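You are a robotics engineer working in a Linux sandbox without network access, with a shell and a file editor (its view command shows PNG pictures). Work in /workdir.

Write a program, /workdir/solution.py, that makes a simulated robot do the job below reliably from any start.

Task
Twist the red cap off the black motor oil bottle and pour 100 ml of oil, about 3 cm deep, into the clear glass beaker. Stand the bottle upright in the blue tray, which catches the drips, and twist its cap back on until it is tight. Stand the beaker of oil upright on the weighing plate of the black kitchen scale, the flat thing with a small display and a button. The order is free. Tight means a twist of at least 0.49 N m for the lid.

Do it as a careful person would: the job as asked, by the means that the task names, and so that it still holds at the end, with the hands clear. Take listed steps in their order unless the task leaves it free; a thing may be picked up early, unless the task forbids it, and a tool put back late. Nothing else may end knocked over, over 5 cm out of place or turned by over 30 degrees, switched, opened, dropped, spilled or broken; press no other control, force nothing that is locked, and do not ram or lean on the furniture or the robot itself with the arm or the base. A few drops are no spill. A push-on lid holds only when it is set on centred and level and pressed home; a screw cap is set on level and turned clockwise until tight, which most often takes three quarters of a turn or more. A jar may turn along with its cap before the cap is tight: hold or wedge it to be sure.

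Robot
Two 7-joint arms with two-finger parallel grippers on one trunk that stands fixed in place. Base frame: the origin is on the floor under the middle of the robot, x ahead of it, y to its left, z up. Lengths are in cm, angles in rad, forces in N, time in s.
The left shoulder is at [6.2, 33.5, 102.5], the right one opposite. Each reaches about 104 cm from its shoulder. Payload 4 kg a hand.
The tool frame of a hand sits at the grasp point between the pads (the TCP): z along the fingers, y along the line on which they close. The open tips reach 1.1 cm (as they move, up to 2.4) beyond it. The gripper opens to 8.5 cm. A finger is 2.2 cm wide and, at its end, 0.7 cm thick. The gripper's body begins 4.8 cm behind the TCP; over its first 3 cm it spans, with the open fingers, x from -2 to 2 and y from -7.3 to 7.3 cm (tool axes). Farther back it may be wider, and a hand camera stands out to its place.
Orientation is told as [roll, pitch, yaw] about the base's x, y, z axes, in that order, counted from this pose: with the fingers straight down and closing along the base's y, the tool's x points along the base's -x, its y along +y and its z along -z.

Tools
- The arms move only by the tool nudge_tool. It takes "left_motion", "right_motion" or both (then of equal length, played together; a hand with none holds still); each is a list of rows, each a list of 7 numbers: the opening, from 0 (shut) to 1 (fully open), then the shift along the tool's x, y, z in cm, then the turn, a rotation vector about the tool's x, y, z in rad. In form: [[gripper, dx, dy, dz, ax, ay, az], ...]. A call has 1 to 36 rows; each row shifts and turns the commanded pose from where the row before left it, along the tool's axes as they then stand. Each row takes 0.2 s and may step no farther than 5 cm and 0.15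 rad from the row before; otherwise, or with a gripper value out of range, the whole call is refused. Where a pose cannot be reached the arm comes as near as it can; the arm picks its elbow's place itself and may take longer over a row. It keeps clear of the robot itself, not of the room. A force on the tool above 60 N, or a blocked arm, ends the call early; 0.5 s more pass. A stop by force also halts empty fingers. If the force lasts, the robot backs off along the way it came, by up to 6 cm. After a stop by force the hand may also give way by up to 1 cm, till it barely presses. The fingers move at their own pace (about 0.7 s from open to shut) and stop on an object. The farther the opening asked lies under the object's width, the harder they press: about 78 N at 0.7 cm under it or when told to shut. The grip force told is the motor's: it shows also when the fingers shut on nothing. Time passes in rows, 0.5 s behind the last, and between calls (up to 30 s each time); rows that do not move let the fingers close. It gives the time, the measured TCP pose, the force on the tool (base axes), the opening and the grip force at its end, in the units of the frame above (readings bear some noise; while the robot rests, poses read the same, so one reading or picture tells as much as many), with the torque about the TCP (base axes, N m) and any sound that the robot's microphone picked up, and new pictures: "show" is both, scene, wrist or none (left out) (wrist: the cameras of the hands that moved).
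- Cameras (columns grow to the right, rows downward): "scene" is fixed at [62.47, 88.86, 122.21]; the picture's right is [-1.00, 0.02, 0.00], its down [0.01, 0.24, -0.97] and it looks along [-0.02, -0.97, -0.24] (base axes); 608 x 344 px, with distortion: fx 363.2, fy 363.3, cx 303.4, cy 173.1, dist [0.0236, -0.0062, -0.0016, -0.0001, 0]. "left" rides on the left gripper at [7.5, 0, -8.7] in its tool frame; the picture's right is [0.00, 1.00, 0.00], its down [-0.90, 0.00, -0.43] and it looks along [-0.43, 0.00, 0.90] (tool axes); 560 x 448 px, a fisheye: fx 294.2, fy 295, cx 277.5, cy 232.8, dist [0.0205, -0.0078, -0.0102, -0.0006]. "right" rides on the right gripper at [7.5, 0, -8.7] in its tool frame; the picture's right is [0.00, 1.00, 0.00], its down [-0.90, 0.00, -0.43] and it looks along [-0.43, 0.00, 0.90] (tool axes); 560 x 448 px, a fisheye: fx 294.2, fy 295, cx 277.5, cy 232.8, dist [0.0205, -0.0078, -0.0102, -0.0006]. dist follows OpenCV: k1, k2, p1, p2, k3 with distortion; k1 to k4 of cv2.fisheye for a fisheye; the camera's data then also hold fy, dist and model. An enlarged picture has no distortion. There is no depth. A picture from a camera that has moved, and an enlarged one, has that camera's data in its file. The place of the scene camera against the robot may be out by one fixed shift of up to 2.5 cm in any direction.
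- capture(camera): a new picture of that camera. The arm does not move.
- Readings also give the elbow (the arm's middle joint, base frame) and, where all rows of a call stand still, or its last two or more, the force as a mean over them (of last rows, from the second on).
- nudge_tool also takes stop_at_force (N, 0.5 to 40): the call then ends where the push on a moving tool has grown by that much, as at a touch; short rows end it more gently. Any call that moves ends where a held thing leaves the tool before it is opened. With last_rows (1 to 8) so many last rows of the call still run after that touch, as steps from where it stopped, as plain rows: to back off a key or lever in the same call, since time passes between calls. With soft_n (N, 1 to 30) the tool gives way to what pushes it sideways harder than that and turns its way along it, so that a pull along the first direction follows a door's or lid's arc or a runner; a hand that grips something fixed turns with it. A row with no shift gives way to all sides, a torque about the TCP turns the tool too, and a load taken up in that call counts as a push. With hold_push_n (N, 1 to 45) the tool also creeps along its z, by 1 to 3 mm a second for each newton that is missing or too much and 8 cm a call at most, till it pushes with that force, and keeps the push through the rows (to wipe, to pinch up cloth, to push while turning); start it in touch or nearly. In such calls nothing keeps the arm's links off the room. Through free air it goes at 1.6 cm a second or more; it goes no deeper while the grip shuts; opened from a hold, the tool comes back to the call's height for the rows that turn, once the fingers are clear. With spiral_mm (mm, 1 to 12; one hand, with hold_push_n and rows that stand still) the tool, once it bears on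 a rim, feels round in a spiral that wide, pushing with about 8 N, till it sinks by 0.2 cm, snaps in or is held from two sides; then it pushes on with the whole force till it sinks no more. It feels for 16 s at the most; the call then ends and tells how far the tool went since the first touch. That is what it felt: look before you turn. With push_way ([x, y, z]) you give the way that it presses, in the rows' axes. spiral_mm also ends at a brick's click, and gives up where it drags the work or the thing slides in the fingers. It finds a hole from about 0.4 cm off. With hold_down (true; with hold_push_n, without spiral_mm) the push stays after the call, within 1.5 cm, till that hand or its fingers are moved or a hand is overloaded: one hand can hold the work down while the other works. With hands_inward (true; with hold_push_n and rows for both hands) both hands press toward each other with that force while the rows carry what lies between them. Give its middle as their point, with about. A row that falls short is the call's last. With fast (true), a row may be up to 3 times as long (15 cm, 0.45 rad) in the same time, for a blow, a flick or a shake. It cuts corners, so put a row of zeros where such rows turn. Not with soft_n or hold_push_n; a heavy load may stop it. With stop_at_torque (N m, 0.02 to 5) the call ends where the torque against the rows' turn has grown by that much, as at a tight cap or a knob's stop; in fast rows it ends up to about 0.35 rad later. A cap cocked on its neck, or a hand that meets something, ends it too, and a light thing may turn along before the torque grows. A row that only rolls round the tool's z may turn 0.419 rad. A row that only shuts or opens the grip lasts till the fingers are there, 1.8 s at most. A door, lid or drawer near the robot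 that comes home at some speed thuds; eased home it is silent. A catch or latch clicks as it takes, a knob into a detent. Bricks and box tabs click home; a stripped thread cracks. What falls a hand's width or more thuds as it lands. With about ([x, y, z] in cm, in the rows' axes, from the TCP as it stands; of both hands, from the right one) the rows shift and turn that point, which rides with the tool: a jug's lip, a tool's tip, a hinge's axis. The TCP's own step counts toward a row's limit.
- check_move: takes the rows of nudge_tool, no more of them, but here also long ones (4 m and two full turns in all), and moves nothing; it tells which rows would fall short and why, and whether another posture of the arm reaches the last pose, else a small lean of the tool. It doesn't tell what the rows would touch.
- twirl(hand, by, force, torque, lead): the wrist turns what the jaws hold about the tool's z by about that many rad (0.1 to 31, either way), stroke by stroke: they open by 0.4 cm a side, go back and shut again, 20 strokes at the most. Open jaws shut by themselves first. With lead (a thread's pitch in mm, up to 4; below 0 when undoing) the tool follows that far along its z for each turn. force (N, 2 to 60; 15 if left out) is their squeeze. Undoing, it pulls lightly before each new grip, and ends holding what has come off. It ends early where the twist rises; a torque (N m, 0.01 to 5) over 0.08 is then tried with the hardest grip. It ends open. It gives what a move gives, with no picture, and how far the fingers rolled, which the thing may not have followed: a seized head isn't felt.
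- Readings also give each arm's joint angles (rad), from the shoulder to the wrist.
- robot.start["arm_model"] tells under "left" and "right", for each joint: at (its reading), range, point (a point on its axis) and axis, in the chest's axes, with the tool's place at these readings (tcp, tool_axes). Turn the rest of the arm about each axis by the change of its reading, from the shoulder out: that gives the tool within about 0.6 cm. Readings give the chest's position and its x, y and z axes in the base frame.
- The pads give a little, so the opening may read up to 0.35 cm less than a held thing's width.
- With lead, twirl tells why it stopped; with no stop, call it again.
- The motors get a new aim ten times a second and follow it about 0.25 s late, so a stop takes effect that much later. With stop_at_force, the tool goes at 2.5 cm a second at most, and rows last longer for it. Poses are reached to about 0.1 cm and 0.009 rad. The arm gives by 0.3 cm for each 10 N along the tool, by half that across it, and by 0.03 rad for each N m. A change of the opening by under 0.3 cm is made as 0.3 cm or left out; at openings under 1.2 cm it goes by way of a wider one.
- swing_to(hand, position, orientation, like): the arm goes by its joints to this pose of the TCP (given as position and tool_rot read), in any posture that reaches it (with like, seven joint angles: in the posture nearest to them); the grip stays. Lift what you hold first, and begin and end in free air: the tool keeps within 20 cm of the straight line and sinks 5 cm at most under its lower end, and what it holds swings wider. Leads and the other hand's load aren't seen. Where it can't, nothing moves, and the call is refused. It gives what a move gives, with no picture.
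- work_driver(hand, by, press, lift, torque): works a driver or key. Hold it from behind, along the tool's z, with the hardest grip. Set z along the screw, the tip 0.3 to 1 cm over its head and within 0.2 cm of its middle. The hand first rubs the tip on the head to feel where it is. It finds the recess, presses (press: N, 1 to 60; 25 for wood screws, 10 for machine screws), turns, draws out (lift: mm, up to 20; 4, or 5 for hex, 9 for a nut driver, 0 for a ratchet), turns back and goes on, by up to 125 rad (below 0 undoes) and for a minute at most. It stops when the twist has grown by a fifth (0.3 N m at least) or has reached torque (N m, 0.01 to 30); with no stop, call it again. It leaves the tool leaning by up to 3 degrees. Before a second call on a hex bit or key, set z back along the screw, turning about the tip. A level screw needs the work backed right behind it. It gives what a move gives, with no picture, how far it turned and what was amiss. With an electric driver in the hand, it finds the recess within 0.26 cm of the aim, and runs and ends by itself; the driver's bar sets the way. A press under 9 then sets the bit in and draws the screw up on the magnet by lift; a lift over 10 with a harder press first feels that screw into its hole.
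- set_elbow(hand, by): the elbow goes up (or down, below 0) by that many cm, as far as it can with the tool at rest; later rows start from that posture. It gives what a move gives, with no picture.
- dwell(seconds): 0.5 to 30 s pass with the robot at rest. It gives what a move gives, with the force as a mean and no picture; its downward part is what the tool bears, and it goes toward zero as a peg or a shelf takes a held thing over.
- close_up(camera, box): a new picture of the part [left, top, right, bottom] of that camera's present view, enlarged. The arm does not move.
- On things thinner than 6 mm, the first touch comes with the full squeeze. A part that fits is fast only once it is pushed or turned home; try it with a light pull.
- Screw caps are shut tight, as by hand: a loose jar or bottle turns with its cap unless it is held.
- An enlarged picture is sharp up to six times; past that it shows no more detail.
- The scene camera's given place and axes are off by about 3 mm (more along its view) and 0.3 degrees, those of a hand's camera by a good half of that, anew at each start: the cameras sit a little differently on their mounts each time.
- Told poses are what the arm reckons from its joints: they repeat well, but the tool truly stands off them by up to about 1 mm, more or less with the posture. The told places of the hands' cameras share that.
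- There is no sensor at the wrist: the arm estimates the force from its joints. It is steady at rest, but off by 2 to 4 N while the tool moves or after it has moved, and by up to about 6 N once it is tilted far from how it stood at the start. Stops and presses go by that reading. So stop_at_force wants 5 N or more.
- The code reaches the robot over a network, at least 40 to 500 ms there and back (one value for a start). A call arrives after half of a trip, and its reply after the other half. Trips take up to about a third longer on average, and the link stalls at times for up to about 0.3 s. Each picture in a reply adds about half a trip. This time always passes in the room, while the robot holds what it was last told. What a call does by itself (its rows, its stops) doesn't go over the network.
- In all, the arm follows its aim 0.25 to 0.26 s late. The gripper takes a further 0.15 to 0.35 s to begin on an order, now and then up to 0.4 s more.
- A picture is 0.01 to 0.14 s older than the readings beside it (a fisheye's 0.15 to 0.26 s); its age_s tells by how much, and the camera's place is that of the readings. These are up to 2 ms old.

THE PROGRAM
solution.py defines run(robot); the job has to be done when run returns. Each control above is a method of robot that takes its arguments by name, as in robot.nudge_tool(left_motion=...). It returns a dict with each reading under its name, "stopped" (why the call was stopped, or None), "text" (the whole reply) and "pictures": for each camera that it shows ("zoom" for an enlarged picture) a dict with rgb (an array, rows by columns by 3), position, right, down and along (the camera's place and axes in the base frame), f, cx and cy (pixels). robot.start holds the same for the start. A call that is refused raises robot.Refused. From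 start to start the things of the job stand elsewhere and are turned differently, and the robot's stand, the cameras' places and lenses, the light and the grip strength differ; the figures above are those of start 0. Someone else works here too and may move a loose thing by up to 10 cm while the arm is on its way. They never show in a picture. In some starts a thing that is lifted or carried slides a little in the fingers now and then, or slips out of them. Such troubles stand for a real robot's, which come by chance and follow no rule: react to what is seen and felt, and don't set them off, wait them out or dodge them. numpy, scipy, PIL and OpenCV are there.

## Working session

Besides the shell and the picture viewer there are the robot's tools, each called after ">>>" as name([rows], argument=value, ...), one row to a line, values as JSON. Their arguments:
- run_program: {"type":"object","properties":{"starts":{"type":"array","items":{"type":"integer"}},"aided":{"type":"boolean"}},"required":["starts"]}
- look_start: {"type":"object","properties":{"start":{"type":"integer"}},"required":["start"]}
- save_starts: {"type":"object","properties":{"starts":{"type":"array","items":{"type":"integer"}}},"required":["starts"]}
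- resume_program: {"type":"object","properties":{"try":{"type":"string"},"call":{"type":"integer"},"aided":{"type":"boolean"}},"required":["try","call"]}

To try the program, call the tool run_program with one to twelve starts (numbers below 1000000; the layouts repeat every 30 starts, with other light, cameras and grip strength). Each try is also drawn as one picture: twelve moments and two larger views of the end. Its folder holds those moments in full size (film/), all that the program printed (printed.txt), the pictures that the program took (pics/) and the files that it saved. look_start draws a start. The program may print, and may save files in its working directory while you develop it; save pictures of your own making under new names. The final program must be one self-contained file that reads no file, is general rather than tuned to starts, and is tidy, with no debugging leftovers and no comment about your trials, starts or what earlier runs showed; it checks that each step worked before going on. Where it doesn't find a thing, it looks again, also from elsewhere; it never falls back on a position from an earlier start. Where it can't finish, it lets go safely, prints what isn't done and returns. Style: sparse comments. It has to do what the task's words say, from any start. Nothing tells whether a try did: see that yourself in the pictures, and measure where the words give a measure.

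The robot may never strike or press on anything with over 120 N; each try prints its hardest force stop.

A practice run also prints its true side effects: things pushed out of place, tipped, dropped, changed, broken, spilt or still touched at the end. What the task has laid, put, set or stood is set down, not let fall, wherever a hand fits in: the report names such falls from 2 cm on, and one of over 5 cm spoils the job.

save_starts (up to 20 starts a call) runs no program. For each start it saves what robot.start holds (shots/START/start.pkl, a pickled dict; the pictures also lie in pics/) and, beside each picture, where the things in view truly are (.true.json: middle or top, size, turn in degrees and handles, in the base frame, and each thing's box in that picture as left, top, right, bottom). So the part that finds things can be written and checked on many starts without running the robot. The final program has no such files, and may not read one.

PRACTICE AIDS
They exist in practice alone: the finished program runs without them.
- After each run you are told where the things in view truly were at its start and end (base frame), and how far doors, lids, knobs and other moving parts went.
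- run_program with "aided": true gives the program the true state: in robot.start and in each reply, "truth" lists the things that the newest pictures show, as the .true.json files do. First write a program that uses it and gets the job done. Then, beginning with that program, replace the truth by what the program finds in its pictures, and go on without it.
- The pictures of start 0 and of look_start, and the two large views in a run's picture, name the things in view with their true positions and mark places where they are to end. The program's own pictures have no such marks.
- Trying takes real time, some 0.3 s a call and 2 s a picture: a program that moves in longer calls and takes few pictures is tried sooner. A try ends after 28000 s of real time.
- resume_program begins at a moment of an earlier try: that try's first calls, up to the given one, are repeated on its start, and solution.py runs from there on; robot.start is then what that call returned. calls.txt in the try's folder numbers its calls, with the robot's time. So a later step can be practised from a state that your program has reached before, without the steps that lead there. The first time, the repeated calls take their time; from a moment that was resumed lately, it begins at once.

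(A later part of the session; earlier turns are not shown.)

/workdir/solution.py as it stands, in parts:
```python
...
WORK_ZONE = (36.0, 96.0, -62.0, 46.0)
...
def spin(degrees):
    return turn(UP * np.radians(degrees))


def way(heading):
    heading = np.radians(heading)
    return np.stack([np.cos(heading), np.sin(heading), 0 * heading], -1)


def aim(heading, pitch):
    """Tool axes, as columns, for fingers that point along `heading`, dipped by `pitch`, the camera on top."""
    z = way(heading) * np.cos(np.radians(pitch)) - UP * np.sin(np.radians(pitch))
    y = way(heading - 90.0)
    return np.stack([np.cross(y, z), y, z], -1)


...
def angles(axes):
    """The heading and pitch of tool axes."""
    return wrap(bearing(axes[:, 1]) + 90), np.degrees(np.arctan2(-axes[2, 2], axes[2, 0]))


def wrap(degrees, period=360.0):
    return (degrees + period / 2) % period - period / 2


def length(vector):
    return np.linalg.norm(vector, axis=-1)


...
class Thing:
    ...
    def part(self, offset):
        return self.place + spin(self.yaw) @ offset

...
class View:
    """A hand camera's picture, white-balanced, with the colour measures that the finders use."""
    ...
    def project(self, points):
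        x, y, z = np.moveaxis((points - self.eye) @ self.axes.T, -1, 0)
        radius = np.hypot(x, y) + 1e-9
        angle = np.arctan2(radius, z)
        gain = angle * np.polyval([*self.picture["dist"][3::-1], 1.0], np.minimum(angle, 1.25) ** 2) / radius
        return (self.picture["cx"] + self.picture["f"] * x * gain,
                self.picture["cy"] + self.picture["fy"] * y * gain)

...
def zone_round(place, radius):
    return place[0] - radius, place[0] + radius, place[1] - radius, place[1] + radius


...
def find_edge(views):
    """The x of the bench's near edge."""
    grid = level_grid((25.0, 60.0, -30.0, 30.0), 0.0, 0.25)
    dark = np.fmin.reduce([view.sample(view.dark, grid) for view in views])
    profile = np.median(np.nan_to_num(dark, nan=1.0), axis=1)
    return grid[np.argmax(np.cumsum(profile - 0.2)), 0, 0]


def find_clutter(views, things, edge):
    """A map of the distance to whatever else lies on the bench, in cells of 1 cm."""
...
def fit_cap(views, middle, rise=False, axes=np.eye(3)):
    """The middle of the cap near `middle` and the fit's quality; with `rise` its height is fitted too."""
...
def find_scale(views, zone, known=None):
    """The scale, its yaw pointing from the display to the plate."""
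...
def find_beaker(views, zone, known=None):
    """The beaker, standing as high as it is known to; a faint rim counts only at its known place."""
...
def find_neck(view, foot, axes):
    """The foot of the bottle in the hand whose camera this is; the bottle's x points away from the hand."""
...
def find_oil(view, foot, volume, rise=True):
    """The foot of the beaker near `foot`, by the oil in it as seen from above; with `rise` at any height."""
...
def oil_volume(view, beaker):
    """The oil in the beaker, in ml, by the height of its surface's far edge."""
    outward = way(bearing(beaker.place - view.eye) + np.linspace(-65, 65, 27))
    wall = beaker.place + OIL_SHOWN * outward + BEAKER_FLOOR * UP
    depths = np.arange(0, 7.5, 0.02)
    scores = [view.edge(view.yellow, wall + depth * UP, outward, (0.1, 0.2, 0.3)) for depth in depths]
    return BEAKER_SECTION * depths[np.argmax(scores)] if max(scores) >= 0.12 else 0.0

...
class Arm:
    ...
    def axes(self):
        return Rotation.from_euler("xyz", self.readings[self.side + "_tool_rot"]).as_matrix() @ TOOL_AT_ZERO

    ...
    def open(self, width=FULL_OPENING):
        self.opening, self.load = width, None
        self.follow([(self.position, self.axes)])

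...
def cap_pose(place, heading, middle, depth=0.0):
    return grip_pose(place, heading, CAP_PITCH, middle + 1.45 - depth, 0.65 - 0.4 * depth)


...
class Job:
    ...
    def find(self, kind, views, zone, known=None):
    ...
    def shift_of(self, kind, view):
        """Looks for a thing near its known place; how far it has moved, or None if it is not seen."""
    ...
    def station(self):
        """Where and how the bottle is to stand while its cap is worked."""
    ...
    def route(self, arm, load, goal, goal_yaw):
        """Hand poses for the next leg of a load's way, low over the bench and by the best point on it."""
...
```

>>> run_program(starts=[20,21,22,23,24,25,26,27,28,29])

```text
start 20: the program ran to its end; ended at 409 s after 373 calls; force stops 0; side effects: none; picture: runs/049_start20/film.png
truly, at the start (base frame, cm): motor oil bottle middle [56.5, -7.5, 96.1], turned -4.0 degrees; lab beaker middle [49.0, 20.0, 89.7], turned 85.0 degrees; bolt tray top [62.7, -36.6, 85.4], turned -12.0 degrees; kitchen scale pan top [62.9, 34.0, 86.8], turned -90.0 degrees; lid middle [56.5, -7.5, 106.5], turned -4.0 degrees; kitchen scale tare button middle [52.5, 28.5, 86.9], slid to -0.0 (shut 0.0, open 0.2)
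truly, at the end (base frame, cm): motor oil bottle middle [62.5, -36.6, 96.7], turned -11.0 degrees; lab beaker middle [62.9, 33.9, 91.5], turned 117.0 degrees; bolt tray top [62.7, -36.6, 85.4], turned -12.0 degrees; kitchen scale pan top [62.9, 34.0, 86.8], turned -90.0 degrees; lid middle [62.4, -36.6, 107.1], turned -15.0 degrees
truly, parts that move: kitchen scale tare button slides from 0 (shut) to 2 (open) mm: -0 at the start, -0 to -0 on the way, -0 at the end; vice jaw slides from 0 (shut) to 80 (open) mm: 0 at the start, 0 to 0 on the way, 0 at the end; vice screw bar turns from 0 (shut) to 200 (open) degrees: 0 at the start, 0 to 0 on the way, 0 at the end

start 21: the program ran to its end; ended at 442 s after 350 calls; force stops 0; side effects: none; picture: runs/049_start21/film.png
truly, at the start (base frame, cm): motor oil bottle middle [64.6, -7.9, 96.1], turned -28.0 degrees; lab beaker middle [46.3, 15.4, 89.7], turned -159.0 degrees; bolt tray top [58.7, -45.8, 85.2], turned 112.0 degrees; kitchen scale pan top [66.5, 29.0, 86.8], turned -90.0 degrees; lid middle [64.6, -7.9, 106.5], turned -28.0 degrees; kitchen scale tare button middle [56.1, 23.5, 86.9], slid to -0.0 (shut 0.0, open 0.2)
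truly, at the end (base frame, cm): motor oil bottle middle [58.6, -45.7, 96.5], turned 113.0 degrees; lab beaker middle [66.3, 29.2, 91.5], turned -179.0 degrees; bolt tray top [58.7, -45.8, 85.2], turned 112.0 degrees; kitchen scale pan top [66.5, 29.0, 86.8], turned -90.0 degrees; lid middle [58.6, -45.7, 106.9], turned 105.0 degrees
truly, parts that move: kitchen scale tare button slides from 0 (shut) to 2 (open) mm: -0 at the start, -0 to -0 on the way, -0 at the end; vice jaw slides from 0 (shut) to 80 (open) mm: 0 at the start, 0 to 0 on the way, 0 at the end; vice screw bar turns from 0 (shut) to 200 (open) degrees: 0 at the start, 0 to 0 on the way, 0 at the end

start 22: the program ran to its end; ended at 405 s after 347 calls; force stops 0; side effects: none; picture: runs/049_start22/film.png
truly, at the start (base frame, cm): motor oil bottle middle [61.0, -4.1, 96.1], turned 161.0 degrees; lab beaker middle [48.7, 18.0, 89.7], turned 159.0 degrees; bolt tray top [58.3, -18.7, 85.2], turned -178.0 degrees; kitchen scale pan top [71.8, 30.3, 86.8], turned -90.0 degrees; lid middle [61.0, -4.1, 106.5], turned 161.0 degrees; blue bolt tray middle [58.3, -18.7, 87.0], turned -178.0 degrees; kitchen scale tare button middle [61.4, 24.8, 86.9], slid to -0.0 (shut 0.0, open 0.2)
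truly, at the end (base frame, cm): motor oil bottle middle [58.2, -18.6, 96.5], turned -177.0 degrees; lab beaker middle [71.7, 30.5, 91.5], turned -168.0 degrees; bolt tray top [58.3, -18.7, 85.2], turned -178.0 degrees; kitchen scale pan top [71.8, 30.3, 86.8], turned -90.0 degrees; lid middle [58.2, -18.6, 106.9], turned 57.0 degrees
truly, parts that move: kitchen scale tare button slides from 0 (shut) to 2 (open) mm: -0 at the start, -0 to -0 on the way, -0 at the end; vice jaw slides from 0 (shut) to 80 (open) mm: 0 at the start, 0 to 0 on the way, 0 at the end; vice screw bar turns from 0 (shut) to 200 (open) degrees: 0 at the start, 0 to 0 on the way, 0 at the end

start 23: the program ran to its end; ended at 465 s after 327 calls; force stops 0; side effects: none; picture: runs/049_start23/film.png
truly, at the start (base frame, cm): motor oil bottle middle [54.4, -2.3, 96.1], turned -171.0 degrees; lab beaker middle [57.0, 10.5, 89.7], turned -90.0 degrees; bolt tray top [60.4, -27.9, 85.2], turned -151.0 degrees; kitchen scale pan top [73.2, 29.0, 86.8], turned -90.0 degrees; lid middle [54.4, -2.3, 106.5], turned -171.0 degrees; kitchen scale tare button middle [62.8, 23.5, 86.9], slid to -0.0 (shut 0.0, open 0.2); vice jaw middle [51.5, 55.0, 92.0], slid to 0.0 (shut 0.0, open 8.0); vice screw bar middle [44.0, 55.0, 89.6], turned to 0.0 degrees (shut 0.0, open 200.0); blue bolt tray middle [60.4, -27.9, 87.0], turned -151.0 degrees
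truly, at the end (base frame, cm): motor oil bottle middle [60.6, -27.8, 96.5], turned -152.0 degrees; lab beaker middle [72.9, 29.4, 91.5], turned -69.0 degrees; bolt tray top [60.4, -27.9, 85.2], turned -151.0 degrees; kitchen scale pan top [73.2, 29.0, 86.8], turned -90.0 degrees; lid middle [60.6, -27.8, 106.9], turned -175.0 degrees
truly, parts that move: kitchen scale tare button slides from 0 (shut) to 2 (open) mm: -0 at the start, -0 to -0 on the way, -0 at the end; vice jaw slides from 0 (shut) to 80 (open) mm: 0 at the start, 0 to 0 on the way, 0 at the end; vice screw bar turns from 0 (shut) to 200 (open) degrees: 0 at the start, 0 to 0 on the way, 0 at the end

start 24: the program ran to its end; ended at 544 s after 359 calls; force stops 0; side effects: none; picture: runs/049_start24/film.png
truly, at the start (base frame, cm): motor oil bottle middle [60.4, -18.6, 96.1], turned 125.0 degrees; lab beaker middle [64.7, 1.4, 89.7], turned -107.0 degrees; bolt tray top [51.5, -42.2, 85.2], turned 31.0 degrees; kitchen scale pan top [62.4, 29.0, 86.8], turned -90.0 degrees; kitchen scale tare button middle [52.0, 23.5, 86.9], slid to -0.0 (shut 0.0, open 0.2); lid middle [60.4, -18.6, 106.5], turned 125.0 degrees; blue bolt tray middle [51.5, -42.2, 87.0], turned 31.0 degrees
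truly, at the end (base frame, cm): motor oil bottle middle [51.4, -42.6, 96.5], turned 32.0 degrees; lab beaker middle [62.1, 29.4, 91.5], turned -80.0 degrees; bolt tray top [51.5, -42.2, 85.2], turned 31.0 degrees; kitchen scale pan top [62.4, 29.0, 86.8], turned -90.0 degrees; lid middle [51.4, -42.6, 106.9], turned 1.0 degrees
truly, parts that move: kitchen scale tare button slides from 0 (shut) to 2 (open) mm: -0 at the start, -0 to -0 on the way, -0 at the end; vice jaw slides from 0 (shut) to 80 (open) mm: 0 at the start, 0 to 0 on the way, 0 at the end; vice screw bar turns from 0 (shut) to 200 (open) degrees: 0 at the start, 0 to 0 on the way, 0 at the end

start 25: the program ran to its end; ended at 394 s after 361 calls; force stops 0; side effects: none; picture: runs/049_start25/film.png
truly, at the start (base frame, cm): motor oil bottle middle [62.4, -6.2, 96.1], turned -13.0 degrees; lab beaker middle [64.3, 8.1, 89.7], turned 159.0 degrees; bolt tray top [59.4, -31.6, 85.2], turned -103.0 degrees; kitchen scale pan top [63.2, 29.0, 86.8], turned -90.0 degrees; lid middle [62.4, -6.2, 106.5], turned -13.0 degrees; kitchen scale tare button middle [52.8, 23.5, 86.9], slid to -0.0 (shut 0.0, open 0.2); blue bolt tray middle [59.4, -31.6, 87.0], turned -103.0 degrees; kitchen scale middle [61.4, 29.0, 85.9], turned -90.0 degrees
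truly, at the end (base frame, cm): motor oil bottle middle [59.3, -31.3, 96.5], turned 80.0 degrees; lab beaker middle [63.6, 29.2, 91.5], turned 178.0 degrees; kitchen scale pan top [63.2, 29.0, 86.8], turned -90.0 degrees; lid middle [59.3, -31.3, 106.9], turned 63.0 degrees
truly, parts that move: kitchen scale tare button slides from 0 (shut) to 2 (open) mm: -0 at the start, -0 to -0 on the way, -0 at the end; vice jaw slides from 0 (shut) to 80 (open) mm: 0 at the start, 0 to 0 on the way, 0 at the end; vice screw bar turns from 0 (shut) to 200 (open) degrees: 0 at the start, 0 to 0 on the way, 0 at the end

start 26: the program ran to its end; ended at 437 s after 337 calls; force stops 0; side effects: none; picture: runs/049_start26/film.png
truly, at the start (base frame, cm): motor oil bottle middle [51.3, -2.8, 96.1], turned 45.0 degrees; lab beaker middle [48.5, 15.7, 89.7], turned -165.0 degrees; bolt tray top [56.2, -21.5, 85.2], turned 157.0 degrees; kitchen scale pan top [64.4, 34.0, 86.8], turned -90.0 degrees; lid middle [51.3, -2.8, 106.5], turned 45.0 degrees; kitchen scale tare button middle [54.0, 28.5, 86.9], slid to -0.0 (shut 0.0, open 0.2); blue bolt tray middle [56.2, -21.5, 87.0], turned 157.0 degrees
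truly, at the end (base frame, cm): motor oil bottle middle [56.1, -21.3, 96.5], turned -23.0 degrees; lab beaker middle [65.0, 34.5, 91.5], turned -132.0 degrees; kitchen scale pan top [64.4, 34.0, 86.8], turned -90.0 degrees; lid middle [56.1, -21.3, 106.9], turned -20.0 degrees
truly, parts that move: kitchen scale tare button slides from 0 (shut) to 2 (open) mm: -0 at the start, -0 to -0 on the way, -0 at the end; vice jaw slides from 0 (shut) to 80 (open) mm: 0 at the start, 0 to 0 on the way, 0 at the end; vice screw bar turns from 0 (shut) to 200 (open) degrees: 0 at the start, 0 to 0 on the way, 0 at the end

start 27: the program ran to its end; ended at 427 s after 328 calls; force stops 0; side effects: none; picture: runs/049_start27/film.png
truly, at the start (base frame, cm): motor oil bottle middle [64.5, -11.2, 96.1], turned -29.0 degrees; lab beaker middle [45.4, 9.4, 89.7], turned 140.0 degrees; bolt tray top [62.9, -36.8, 85.4], turned -109.0 degrees; kitchen scale pan top [65.8, 24.0, 86.8], turned -90.0 degrees; lid middle [64.5, -11.2, 106.5], turned -29.0 degrees; kitchen scale tare button middle [55.4, 18.5, 86.9], slid to -0.0 (shut 0.0, open 0.2); kitchen scale middle [64.0, 24.0, 85.9], turned -90.0 degrees
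truly, at the end (base frame, cm): motor oil bottle middle [62.7, -36.8, 96.7], turned -108.0 degrees; lab beaker middle [66.1, 24.1, 91.5], turned 161.0 degrees; bolt tray top [62.9, -36.8, 85.4], turned -109.0 degrees; kitchen scale pan top [65.8, 24.0, 86.8], turned -90.0 degrees; lid middle [62.5, -36.8, 107.1], turned 113.0 degrees
truly, parts that move: kitchen scale tare button slides from 0 (shut) to 2 (open) mm: -0 at the start, -0 to -0 on the way, -0 at the end; vice jaw slides from 0 (shut) to 80 (open) mm: 0 at the start, 0 to 0 on the way, 0 at the end; vice screw bar turns from 0 (shut) to 200 (open) degrees: 0 at the start, 0 to 0 on the way, 0 at the end

start 28: the program ran to its end; ended at 544 s after 368 calls; force stops 0; side effects: none; picture: runs/049_start28/film.png
truly, at the start (base frame, cm): motor oil bottle middle [67.0, -2.7, 96.1], turned -22.0 degrees; lab beaker middle [60.1, 11.5, 89.7], turned 167.0 degrees; bolt tray top [61.2, -22.4, 85.2], turned 92.0 degrees; kitchen scale pan top [69.3, 34.0, 86.8], turned -90.0 degrees; lid middle [67.0, -2.7, 106.5], turned -22.0 degrees; kitchen scale tare button middle [58.9, 28.5, 86.9], slid to -0.0 (shut 0.0, open 0.2); blue bolt tray middle [61.2, -22.4, 87.0], turned 92.0 degrees
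truly, at the end (base frame, cm): motor oil bottle middle [61.1, -22.7, 96.5], turned -91.0 degrees; lab beaker middle [69.6, 34.2, 91.5], turned -170.0 degrees; bolt tray top [61.3, -22.4, 85.2], turned 92.0 degrees; kitchen scale pan top [69.3, 34.0, 86.8], turned -90.0 degrees; lid middle [61.1, -22.7, 106.9], turned -103.0 degrees
truly, parts that move: kitchen scale tare button slides from 0 (shut) to 2 (open) mm: -0 at the start, -0 to -0 on the way, -0 at the end; vice jaw slides from 0 (shut) to 80 (open) mm: 0 at the start, 0 to 0 on the way, 0 at the end; vice screw bar turns from 0 (shut) to 200 (open) degrees: 0 at the start, 0 to 0 on the way, 0 at the end

start 29: the program ran to its end; ended at 440 s after 340 calls; force stops 0; side effects: none; picture: runs/049_start29/film.png
truly, at the start (base frame, cm): motor oil bottle middle [63.0, -13.3, 96.1], turned 96.0 degrees; lab beaker middle [57.0, 2.9, 89.7], turned -150.0 degrees; bolt tray top [59.0, -39.1, 85.2], turned 16.0 degrees; kitchen scale pan top [61.4, 29.0, 86.8], turned -90.0 degrees; lid middle [63.0, -13.3, 106.5], turned 96.0 degrees; kitchen scale tare button middle [51.0, 23.5, 86.9], slid to -0.0 (shut 0.0, open 0.2); kitchen scale middle [59.6, 29.0, 85.9], turned -90.0 degrees
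truly, at the end (base frame, cm): motor oil bottle middle [59.0, -39.0, 96.5], turned 16.0 degrees; lab beaker middle [61.5, 29.4, 91.5], turned -124.0 degrees; bolt tray top [59.0, -39.1, 85.2], turned 16.0 degrees; kitchen scale pan top [61.4, 29.0, 86.8], turned -90.0 degrees; lid middle [59.0, -39.0, 106.9], turned 1.0 degrees
truly, parts that move: kitchen scale tare button slides from 0 (shut) to 2 (open) mm: -0 at the start, -0 to -0 on the way, -0 at the end; vice jaw slides from 0 (shut) to 80 (open) mm: 0 at the start, 0 to 0 on the way, 0 at the end; vice screw bar turns from 0 (shut) to 200 (open) degrees: 0 at the start, 0 to 0 on the way, 0 at the end
```

```bash
cd /workdir && cat runs/049_start2*/printed.txt | head; head -c 900 runs/049_start22/calls.txt; echo ...; grep -n -iE "torque|stopped" runs/049_start22/calls.txt | cut -c1-260 | tail -8; ls runs/049_start22/pics | tail -6; cat runs/049_start22/pics/$(ls runs/049_start22/pics | grep left.json | tail -1)
```

```text
1 9.6 s swing_to
2 18.9 s swing_to
3 19.0 s capture
4 19.2 s capture
5 20.0 s check_move
6 22.6 s nudge_tool
7 23.4 s nudge_tool
8 23.6 s capture
9 24.5 s nudge_tool
10 29.9 s nudge_tool
11 32.0 s nudge_tool
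12 32.1 s capture
13 36.4 s nudge_tool
14 36.5 s capture
15 39.8 s nudge_tool
16 39.9 s capture
17 41.9 s nudge_tool
18 43.2 s nudge_tool
19 45.0 s nudge_tool
20 45.2 s capture
21 49.1 s nudge_tool
22 50.0 s nudge_tool
23 57.3 s swing_to
24 61.0 s nudge_tool
25 61.1 s capture
26 62.8 s nudge_tool
27 62.9 s capture
28 69.4 s nudge_tool
29 71.5 s nudge_tool
30 71.6 s check_move
31 74.2 s nudge_tool
32 75.0 s nudge_tool
33 75.1 s capture
34 76.0 s nudge_tool
35 81.4 s nudge_tool
36 81.5 s check_move
37 81.6 s check_move
38 81.7 s capture
39 84.4 s nudge_tool
40 84.5 s capture
41 88.8 s nudge_tool
42 88.9 s capture
43 89.1 s capture
44 89.9 s nudge_tool
45 90.8 s nudge_tool
46 90.8 s cap...
379_left.json
379_left.png
383_left.json
383_left.png
384_right.json
384_right.png
{"position": [36.97, 26.17, 141.36], "right": [-0.0021, -1.0, -0.0011], "down": [-0.9837, 0.0022, -0.1798], "along": [0.1799, 0.0007, -0.9837], "f": 294.2, "cx": 277.5, "cy": 232.8, "fy": 295.0, "dist": [0.0205, -0.0078, -0.0102, -0.0006], "model": "fisheye", "age_s": 0.248}
```

View /workdir/runs/049_start22/film.png

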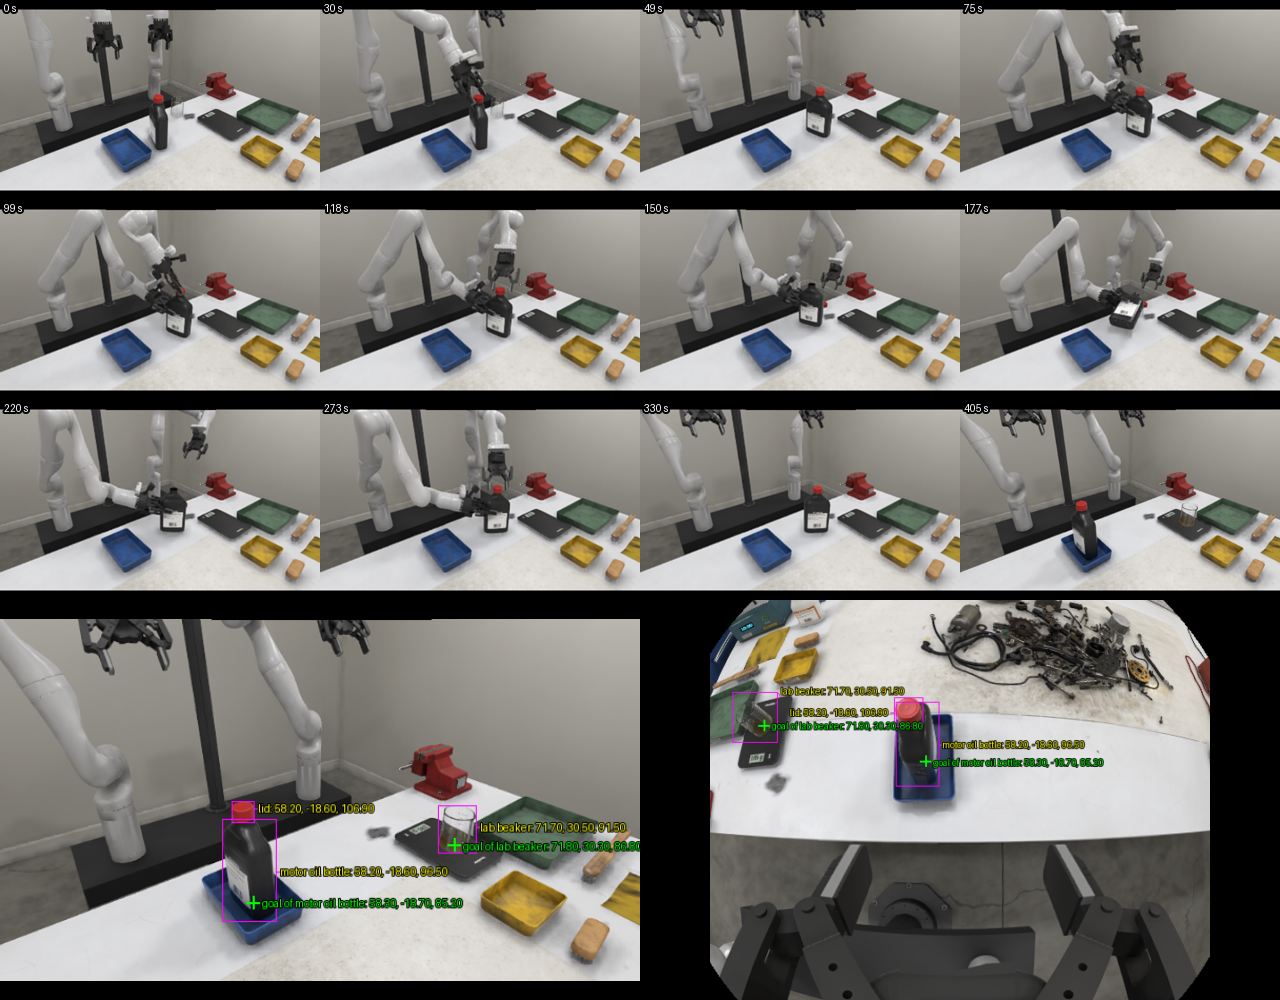

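```bash
cd /workdir && cat > dev/dispf.py <<'E'
import sys,glob,json,cv2,numpy as np
sys.path.insert(0,'/workdir')
import solution as S
from PIL import Image
ims=[]
for dd in sorted(glob.glob(f'runs/{sys.argv[1]}*')):
    def load(f):
        d=json.load(open(f)); d['rgb']=np.array(Image.open(f[:-4]+'png').convert('RGB')); return d
    L=sorted(glob.glob(dd+'/pics/*_left.json')); R=sorted(glob.glob(dd+'/pics/*_right.json'))
    sc=S.find_scale([S.View(load(L[-1])),S.View(load(R[-1]))],(45,96,-62,46))
    col=[]
    for f in L[-2:]:
        d=load(f); v=S.View(d); c=sc.part(S.PLATE)+1.8*S.UP
        g=np.stack(np.meshgrid(np.linspace(4,-4,240),np.linspace(-8.4,-12.6,126)),-1)
        u,w=v.project(c+g[...,1:]*S.way(sc.yaw)+g[...,:1]*S.way(sc.yaw+90))
        col.append(cv2.remap(d['rgb'],u.astype('f4'),w.astype('f4'),cv2.INTER_CUBIC))
    im=np.vstack(col); cv2.putText(im,dd.split('start')[-1],(2,14),0,.5,(255,0,255),1); ims.append(im)
while len(ims)%5: ims.append(0*ims[0])
Image.fromarray(np.vstack([np.hstack(ims[i:i+5]) for i in range(0,len(ims),5)])).save('dev/m.png')
E
python3 dev/dispf.py 049; for d in runs/049*; do echo $d $(grep -vE "^[0-9]+ [0-9.]+ s (nudge_tool|capture|check_move|swing_to|dwell)$" $d/calls.txt | cut -c1-120 | head -3) swings $(grep -c swing_to $d/calls.txt) dwells $(grep -c dwell $d/calls.txt); done
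```

```text
runs/049_start20 swings 4 dwells 1
runs/049_start21 swings 4 dwells 1
runs/049_start22 swings 4 dwells 1
runs/049_start23 swings 4 dwells 1
runs/049_start24 swings 4 dwells 1
runs/049_start25 swings 4 dwells 1
runs/049_start26 swings 4 dwells 1
runs/049_start27 swings 4 dwells 1
runs/049_start28 swings 4 dwells 1
runs/049_start29 swings 4 dwells 2
```

View /workdir/dev/m.png

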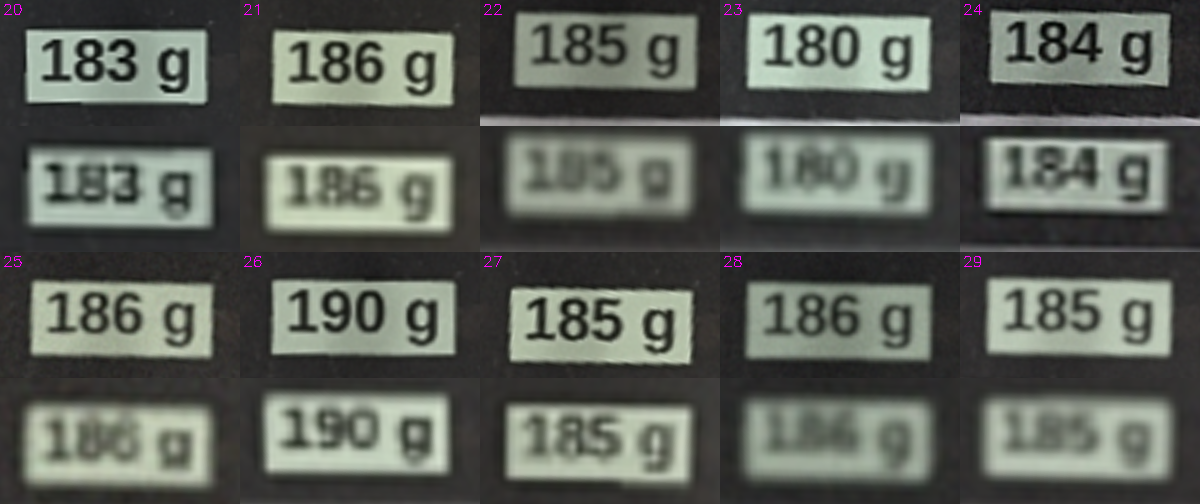

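```bash
cd /workdir && cat > dev/trace.py <<'E'
import sys,glob,json,re,numpy as np
sys.path.insert(0,'/workdir')
import solution as S
from PIL import Image
def load(f):
    d=json.load(open(f)); d['rgb']=np.array(Image.open(f[:-4]+'png').convert('RGB')); return d
for dd in sorted(glob.glob(f'runs/{sys.argv[1]}*')):
    fs=sorted(glob.glob(dd+'/pics/*.json')); fs=[f for f in fs if not f.split('/')[-1].startswith('000') and 'true' not in f]
    seq=''; watch=[]
    for f in fs:
        d=json.load(open(f)); side='left' if 'left' in f else 'right'
        al,dn,rt=map(np.array,(d['along'],d['down'],d['right']))
        z=0.9*al-0.43*dn; x=-0.43*al-0.9*dn; z/=np.linalg.norm(z); x/=np.linalg.norm(x)
        tcp=np.array(d['position'])-7.5*x+8.7*z; pitch=np.degrees(np.arcsin(-z[2])); h=tcp[2]-85
        if h>37: c='S' if side=='left' else 's'
        elif side=='left':
            c='W' if abs(pitch-38)<3 else 'C' if h>20 else 'b' if h>6.9 else 'c'
            if c=='W': watch.append(f)
        else: c='t' if abs(rt[2])>0.08 else 'h' if abs(pitch-15)<4 else 'k'
        seq+=c
    seq=seq.replace('Wt','p').replace('Ss','@')
    seq=re.sub(r'(.)\1+',lambda m:m.group(1)+str(len(m.group(0))),seq)
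    v=S.View(load(watch[0])); b=S.find_beaker([v],S.zone_round(v.eye+v.axes[2]*(94.5-v.eye[2])/v.axes[2][2],14))
    print(dd[-2:],seq,'| oil',[round(S.oil_volume(S.View(load(f)),b)) for f in watch[-4:]] if b else None)
E
python3 dev/trace.py 049; echo; python3 dev/trace.py 048 | head -4
```

```text
20 @k6h2C8h3cbWh6Wh2tp2Wp41t2h6bh3C8@k8@2b9@ | oil [98, 100, 103, 100]
21 @k7h2C9h3cbWh2tp2Wp36t2h5bh3C9@k8@2b9@ | oil [99, 100, 104, 100]
22 @k5h2C8h3cbWh2tp2Wp38t2h6bh3C9@k6@2b10@ | oil [102, 102, 104, 100]
23 @k5h2C9h3cbWh3tp2Wp30t2h6bh3C9@k5@2b8@ | oil [84, 88, 97, 93]
24 @k8h2C9h3cbWh3tp2Wp30t2h6bh3C9@k6@2b3@b7@ | oil [92, 95, 100, 98]
25 @k5h2C9h3cbWh3tp2Wp42t2h6bh3C9@k5@2b7@ | oil [94, 97, 102, 98]
26 @k5h2C9h3cbWh3tp2Wp35t2h6bh3C8@k6@2b8@ | oil [97, 100, 105, 104]
27 @k6h2C8h3cbWh2tp2Wp34t2h5bh3C8@k6@2b9@ | oil [98, 99, 102, 98]
28 @k26h2C8h3cbWh3tp2Wp31t2h6bh3C8@k5@2b7@ | oil [91, 92, 98, 98]
29 @k5h2C9h3cbWh3tp2Wp34t2h6bh3C9@k5@2b8@ | oil [92, 93, 98, 94]

01 @k6h2C8h3cbWh2tp2Wp29t2h5bh3C8@k8@2b11@ | oil [86, 93, 97, 92]
02 @k6h2C9h3cbWh3tp2Wp36t2h6bh3C9@k6@2b7@ | oil [95, 96, 100, 100]
03 @k6h2C9h3cbWh3tp2Wp31t2h6bh3C9@k7@2b8@ | oil [91, 93, 98, 94]
04 @k7h2C9h3cbWh2tp2Wp34t2h5bh3C9@k8@2b9@ | oil [95, 99, 105, 102]
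```

```bash
cd /workdir && cat > dev/trace2.py <<'E'
import sys,glob,json,re,numpy as np
sys.path.insert(0,'/workdir')
import solution as S
from PIL import Image
np.set_printoptions(precision=1,suppress=True)
def load(f):
    d=json.load(open(f)); d['rgb']=np.array(Image.open(f[:-4]+'png').convert('RGB')); return d
def pose(d):
    al,dn=map(np.array,(d['along'],d['down']))
    z=0.9*al-0.43*dn; x=-0.43*al-0.9*dn; z/=np.linalg.norm(z); x/=np.linalg.norm(x)
    return np.array(d['position'])-7.5*x+8.7*z, np.stack([x,np.cross(z,x),z],-1)
print('28: right hand, cap relative to the TCP')
for f in sorted(glob.glob('runs/049_start28/pics/*_right.json'))[2:29]:
    d=load(f); p,R=pose(d); h=S.angles(R)[0]; m,q=S.fit_cap([S.View(d)],p+0.5*S.way(h)-1.1*S.UP,rise=True)
    print(f.split('/')[-1][:3],p,round(h),S.spin(-h)@(m-p) if q>.3 else '-')
print('24: left hand, beaker foot relative to the TCP')
for f in sorted(glob.glob('runs/049_start24/pics/*_left.json'))[-12:-1]:
    d=load(f); p,R=pose(d); h=S.angles(R)[0]; m=S.find_oil(S.View(d),p-7.3*S.UP,98)
    print(f.split('/')[-1][:3],p,round(h),None if m is None else S.spin(-h)@(m-p))
print('20: right hand, hold on the open bottle')
hold=S.BODY_HOLD; n=0
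for f in sorted(glob.glob('runs/049_start20/pics/*_right.json'))[10:22]:
    d=load(f); p,R=pose(d); A=R@S.aim(0.0,S.BODY_PITCH).T; m=S.find_neck(S.View(d),p-A@hold,A)
    print(f.split('/')[-1][:3],p,None if m is None else A.T@(p-m))
E
python3 dev/trace2.py
```

```text
28: right hand, cap relative to the TCP
011 [ 62.   -2.5 113.7] -3 [ 5.   0.  -6.7]
016 [ 66.6  -2.8 107.4] -3 [ 0.5  0.1 -0.6]
019 [ 61.8  -9.9 112.5] -16 [ 0.5  0.1 -0.6]
021 [ 56.9 -17.1 112.5] -28 [ 0.5  0.1 -0.6]
024 [ 51.9 -24.1 112.5] -40 [ 0.5  0.1 -0.6]
026 [ 48.7 -27.8 111.7] -53 [ 0.5  0.1 -0.6]
029 [ 50.  -22.8 112.5] -65 [ 0.5  0.1 -0.6]
031 [ 49.  -26.8 111.1] -72 [ 0.5  0.1 -0.6]
034 [ 50.1 -22.4 112.5] -78 [ 0.4  0.1 -0.6]
036 [ 49.2 -26.4 111.9] -83 [ 0.5  0.1 -0.6]
039 [ 50.4 -21.9 112.5] -86 [ 0.5  0.1 -0.6]
041 [ 49.2 -26.1 112.3] -88 [ 0.5  0.1 -0.6]
044 [ 50.4 -21.8 112.5] -89 [ 0.4  0.1 -0.6]
046 [ 49.3 -26.2 112.4] -90 [ 0.4  0.1 -0.6]
049 [ 50.4 -21.6 112.5] -91 [ 0.4  0.1 -0.6]
051 [ 49.3 -26.3 112.4] -91 [ 0.4  0.1 -0.6]
054 [ 50.4 -21.6 112.5] -92 [ 0.4  0.1 -0.6]
056 [ 49.4 -25.9 112.6] -92 [ 0.4  0.1 -0.6]
059 [ 50.3 -21.9 112.5] -92 [ 0.4  0.1 -0.7]
061 [ 49.4 -25.7 112.5] -92 [ 0.4  0.1 -0.6]
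064 [ 50.3 -22.  112.6] -92 [ 0.4  0.1 -0.7]
078 [ 45.4 -27.  113.8] 10 -
083 [ 50.2 -25.4 107.4] 10 [ 0.4  0.1 -0.6]
086 [ 51.6 -14.3 112.4] 12 [ 0.5  0.1 -0.6]
088 [ 53.1  -2.1 108.4] 16 [ 0.5  0.1 -0.6]
093 [ 48.6  -3.4 113.9] 16 -
099 [ 49.9 -11.4 115. ] 69 [ 9.7 -0.  -8.1]
24: left hand, beaker foot relative to the TCP
357 [60.8  3.4 98.8] -29 [  4.7  -0.2 -13.4]
362 [64.7  0.8 92.4] -29 [ 0.1 -0.2 -7.1]
364 [63.9 10.6 93.5] -21 [ 0.4 -0.2 -8.2]
372 [ 36.   25.9 130. ] 0 None
377 [59.5 12.2 98.8] -21 [  4.9  -0.  -13.6]
382 [64.  10.3 92.3] -21 [ 0.1 -0.2 -7. ]
384 [63.6 16.  95.2] -17 [ 0.2 -0.2 -7. ]
386 [63.3 18.8 95.2] -14 [ 0.2 -0.2 -7.2]
388 [63.  21.6 95.4] -12 [ 0.2 -0.2 -7.4]
390 [62.3 29.1 95.5] -5 [ 0.2 -0.2 -7.5]
395 [ 57.7  29.5 100.6] -5 [  4.8  -0.2 -13.9]
20: right hand, hold on the open bottle
082 [55.8  3.4 97.2] [-2.3 -0.1 12.3]
083 [55.8  3.4 97.2] [-2.3 -0.1 12.3]
084 [55.8  3.4 97.2] [-2.3 -0.1 12.3]
103 [55.8  3.4 97.2] [-2.3 -0.1 12.3]
105 [53.   8.  98.9] [-2.9 -0.  13. ]
108 [53.   7.9 98.8] [-2.9 -0.  13. ]
109 [53.   7.9 98.8] [-2.9 -0.  13. ]
110 [53.   7.9 98.8] [-2.8 -0.  13. ]
114 [52.9  7.9 98. ] [-2.2  0.1 13.1]
123 [53.2  7.9 96.9] [-2. -0. 12.]
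125 [52.2  9.9 98.6] [-1.8 -0.  12. ]
127 [ 51.7  10.8 100.3] [-1.9 -0.  12. ]
```

```bash
cd /workdir && grep -l "could not be brought" runs/*/log.txt; cat > dev/t11.py <<'E'
import sys,glob,json,pickle,numpy as np
sys.path.insert(0,'/workdir')
import solution as S
from PIL import Image
np.set_printoptions(precision=1,suppress=True,linewidth=200)
def load(f):
    d=json.load(open(f)); d['rgb']=np.array(Image.open(f[:-4]+'png').convert('RGB')); return d
dd='runs/049_start28'
L=sorted(glob.glob(dd+'/pics/*_left.json')); R=sorted(glob.glob(dd+'/pics/*_right.json'))
print(L[:3],R[:4])
views=[S.View(load(L[1])),S.View(load(R[1]))]
class Rb: start={}; Refused=Exception
j=S.Job(Rb()); j.edge=S.find_edge(views)
for k in ("bottle","beaker","tray","scale"): j.things[k]=j.find(k,views,(j.edge,*S.WORK_ZONE[1:]) if k=="scale" else S.WORK_ZONE)
j.clutter=S.find_clutter(views,j.things.values(),j.edge)
place,h=j.station(); print('station',place,h,'bottle yaw',j.things['bottle'].yaw,'turn',S.wrap(h-j.things['bottle'].yaw,180))
j.shift_of('bottle',S.View(load(R[2]))); print('near look: yaw',j.things['bottle'].yaw,'turn',S.wrap(h-j.things['bottle'].yaw,180))
arm=j.right; b=j.things['bottle']
def setp(p,A): j.readings.update(right_position=p,right_tool_rot=S.Rotation.from_matrix(A@S.TOOL_AT_ZERO).as_euler('xyz'))
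p0,y0=b.place.copy(),b.yaw
for twist in (-89,91):
    b.place,b.yaw=p0.copy(),y0; setp(*S.cap_pose(b.place,-3.,S.CAP_MIDDLE,.7)); grip=S.spin(3)@(b.place-arm.position); out=[]
    for leg in range(20):
        if leg and S.length((b.place-place)[:2])<.8 and abs(y0+twist-b.yaw)<4: break
        setp(*j.route(arm,b,place,y0+twist)[-1]); b.place=arm.position+S.spin(arm.heading)@grip; b.yaw=y0+arm.heading+3; out.append(f'{b.place[0]:.0f},{b.place[1]:.0f}/{arm.heading:.0f}')
    print(twist,' '.join(out))
E
python3 dev/t11.py
```

```text
['runs/049_start28/pics/000_left.json', 'runs/049_start28/pics/005_left.json', 'runs/049_start28/pics/108_left.json'] ['runs/049_start28/pics/000_right.json', 'runs/049_start28/pics/006_right.json', 'runs/049_start28/pics/011_right.json', 'runs/049_start28/pics/016_right.json']
station [55.5 -2.  85. ] 70.0 bottle yaw 162.66793164964628 turn 87.33206835035372
near look: yaw 159.1084443018796 turn -89.10844430187959
-89 62,-10/-16 57,-17/-28 52,-24/-41 49,-28/-53 50,-23/-65 49,-27/-72 50,-23/-79 49,-27/-83 50,-22/-86 49,-26/-88 50,-22/-89 49,-27/-90 50,-22/-91 49,-26/-91 50,-22/-91 49,-26/-92 50,-23/-92 49,-26/-92 50,-23/-92 49,-26/-92
91 63,-2/28 59,-2/60 56,-2/88
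```

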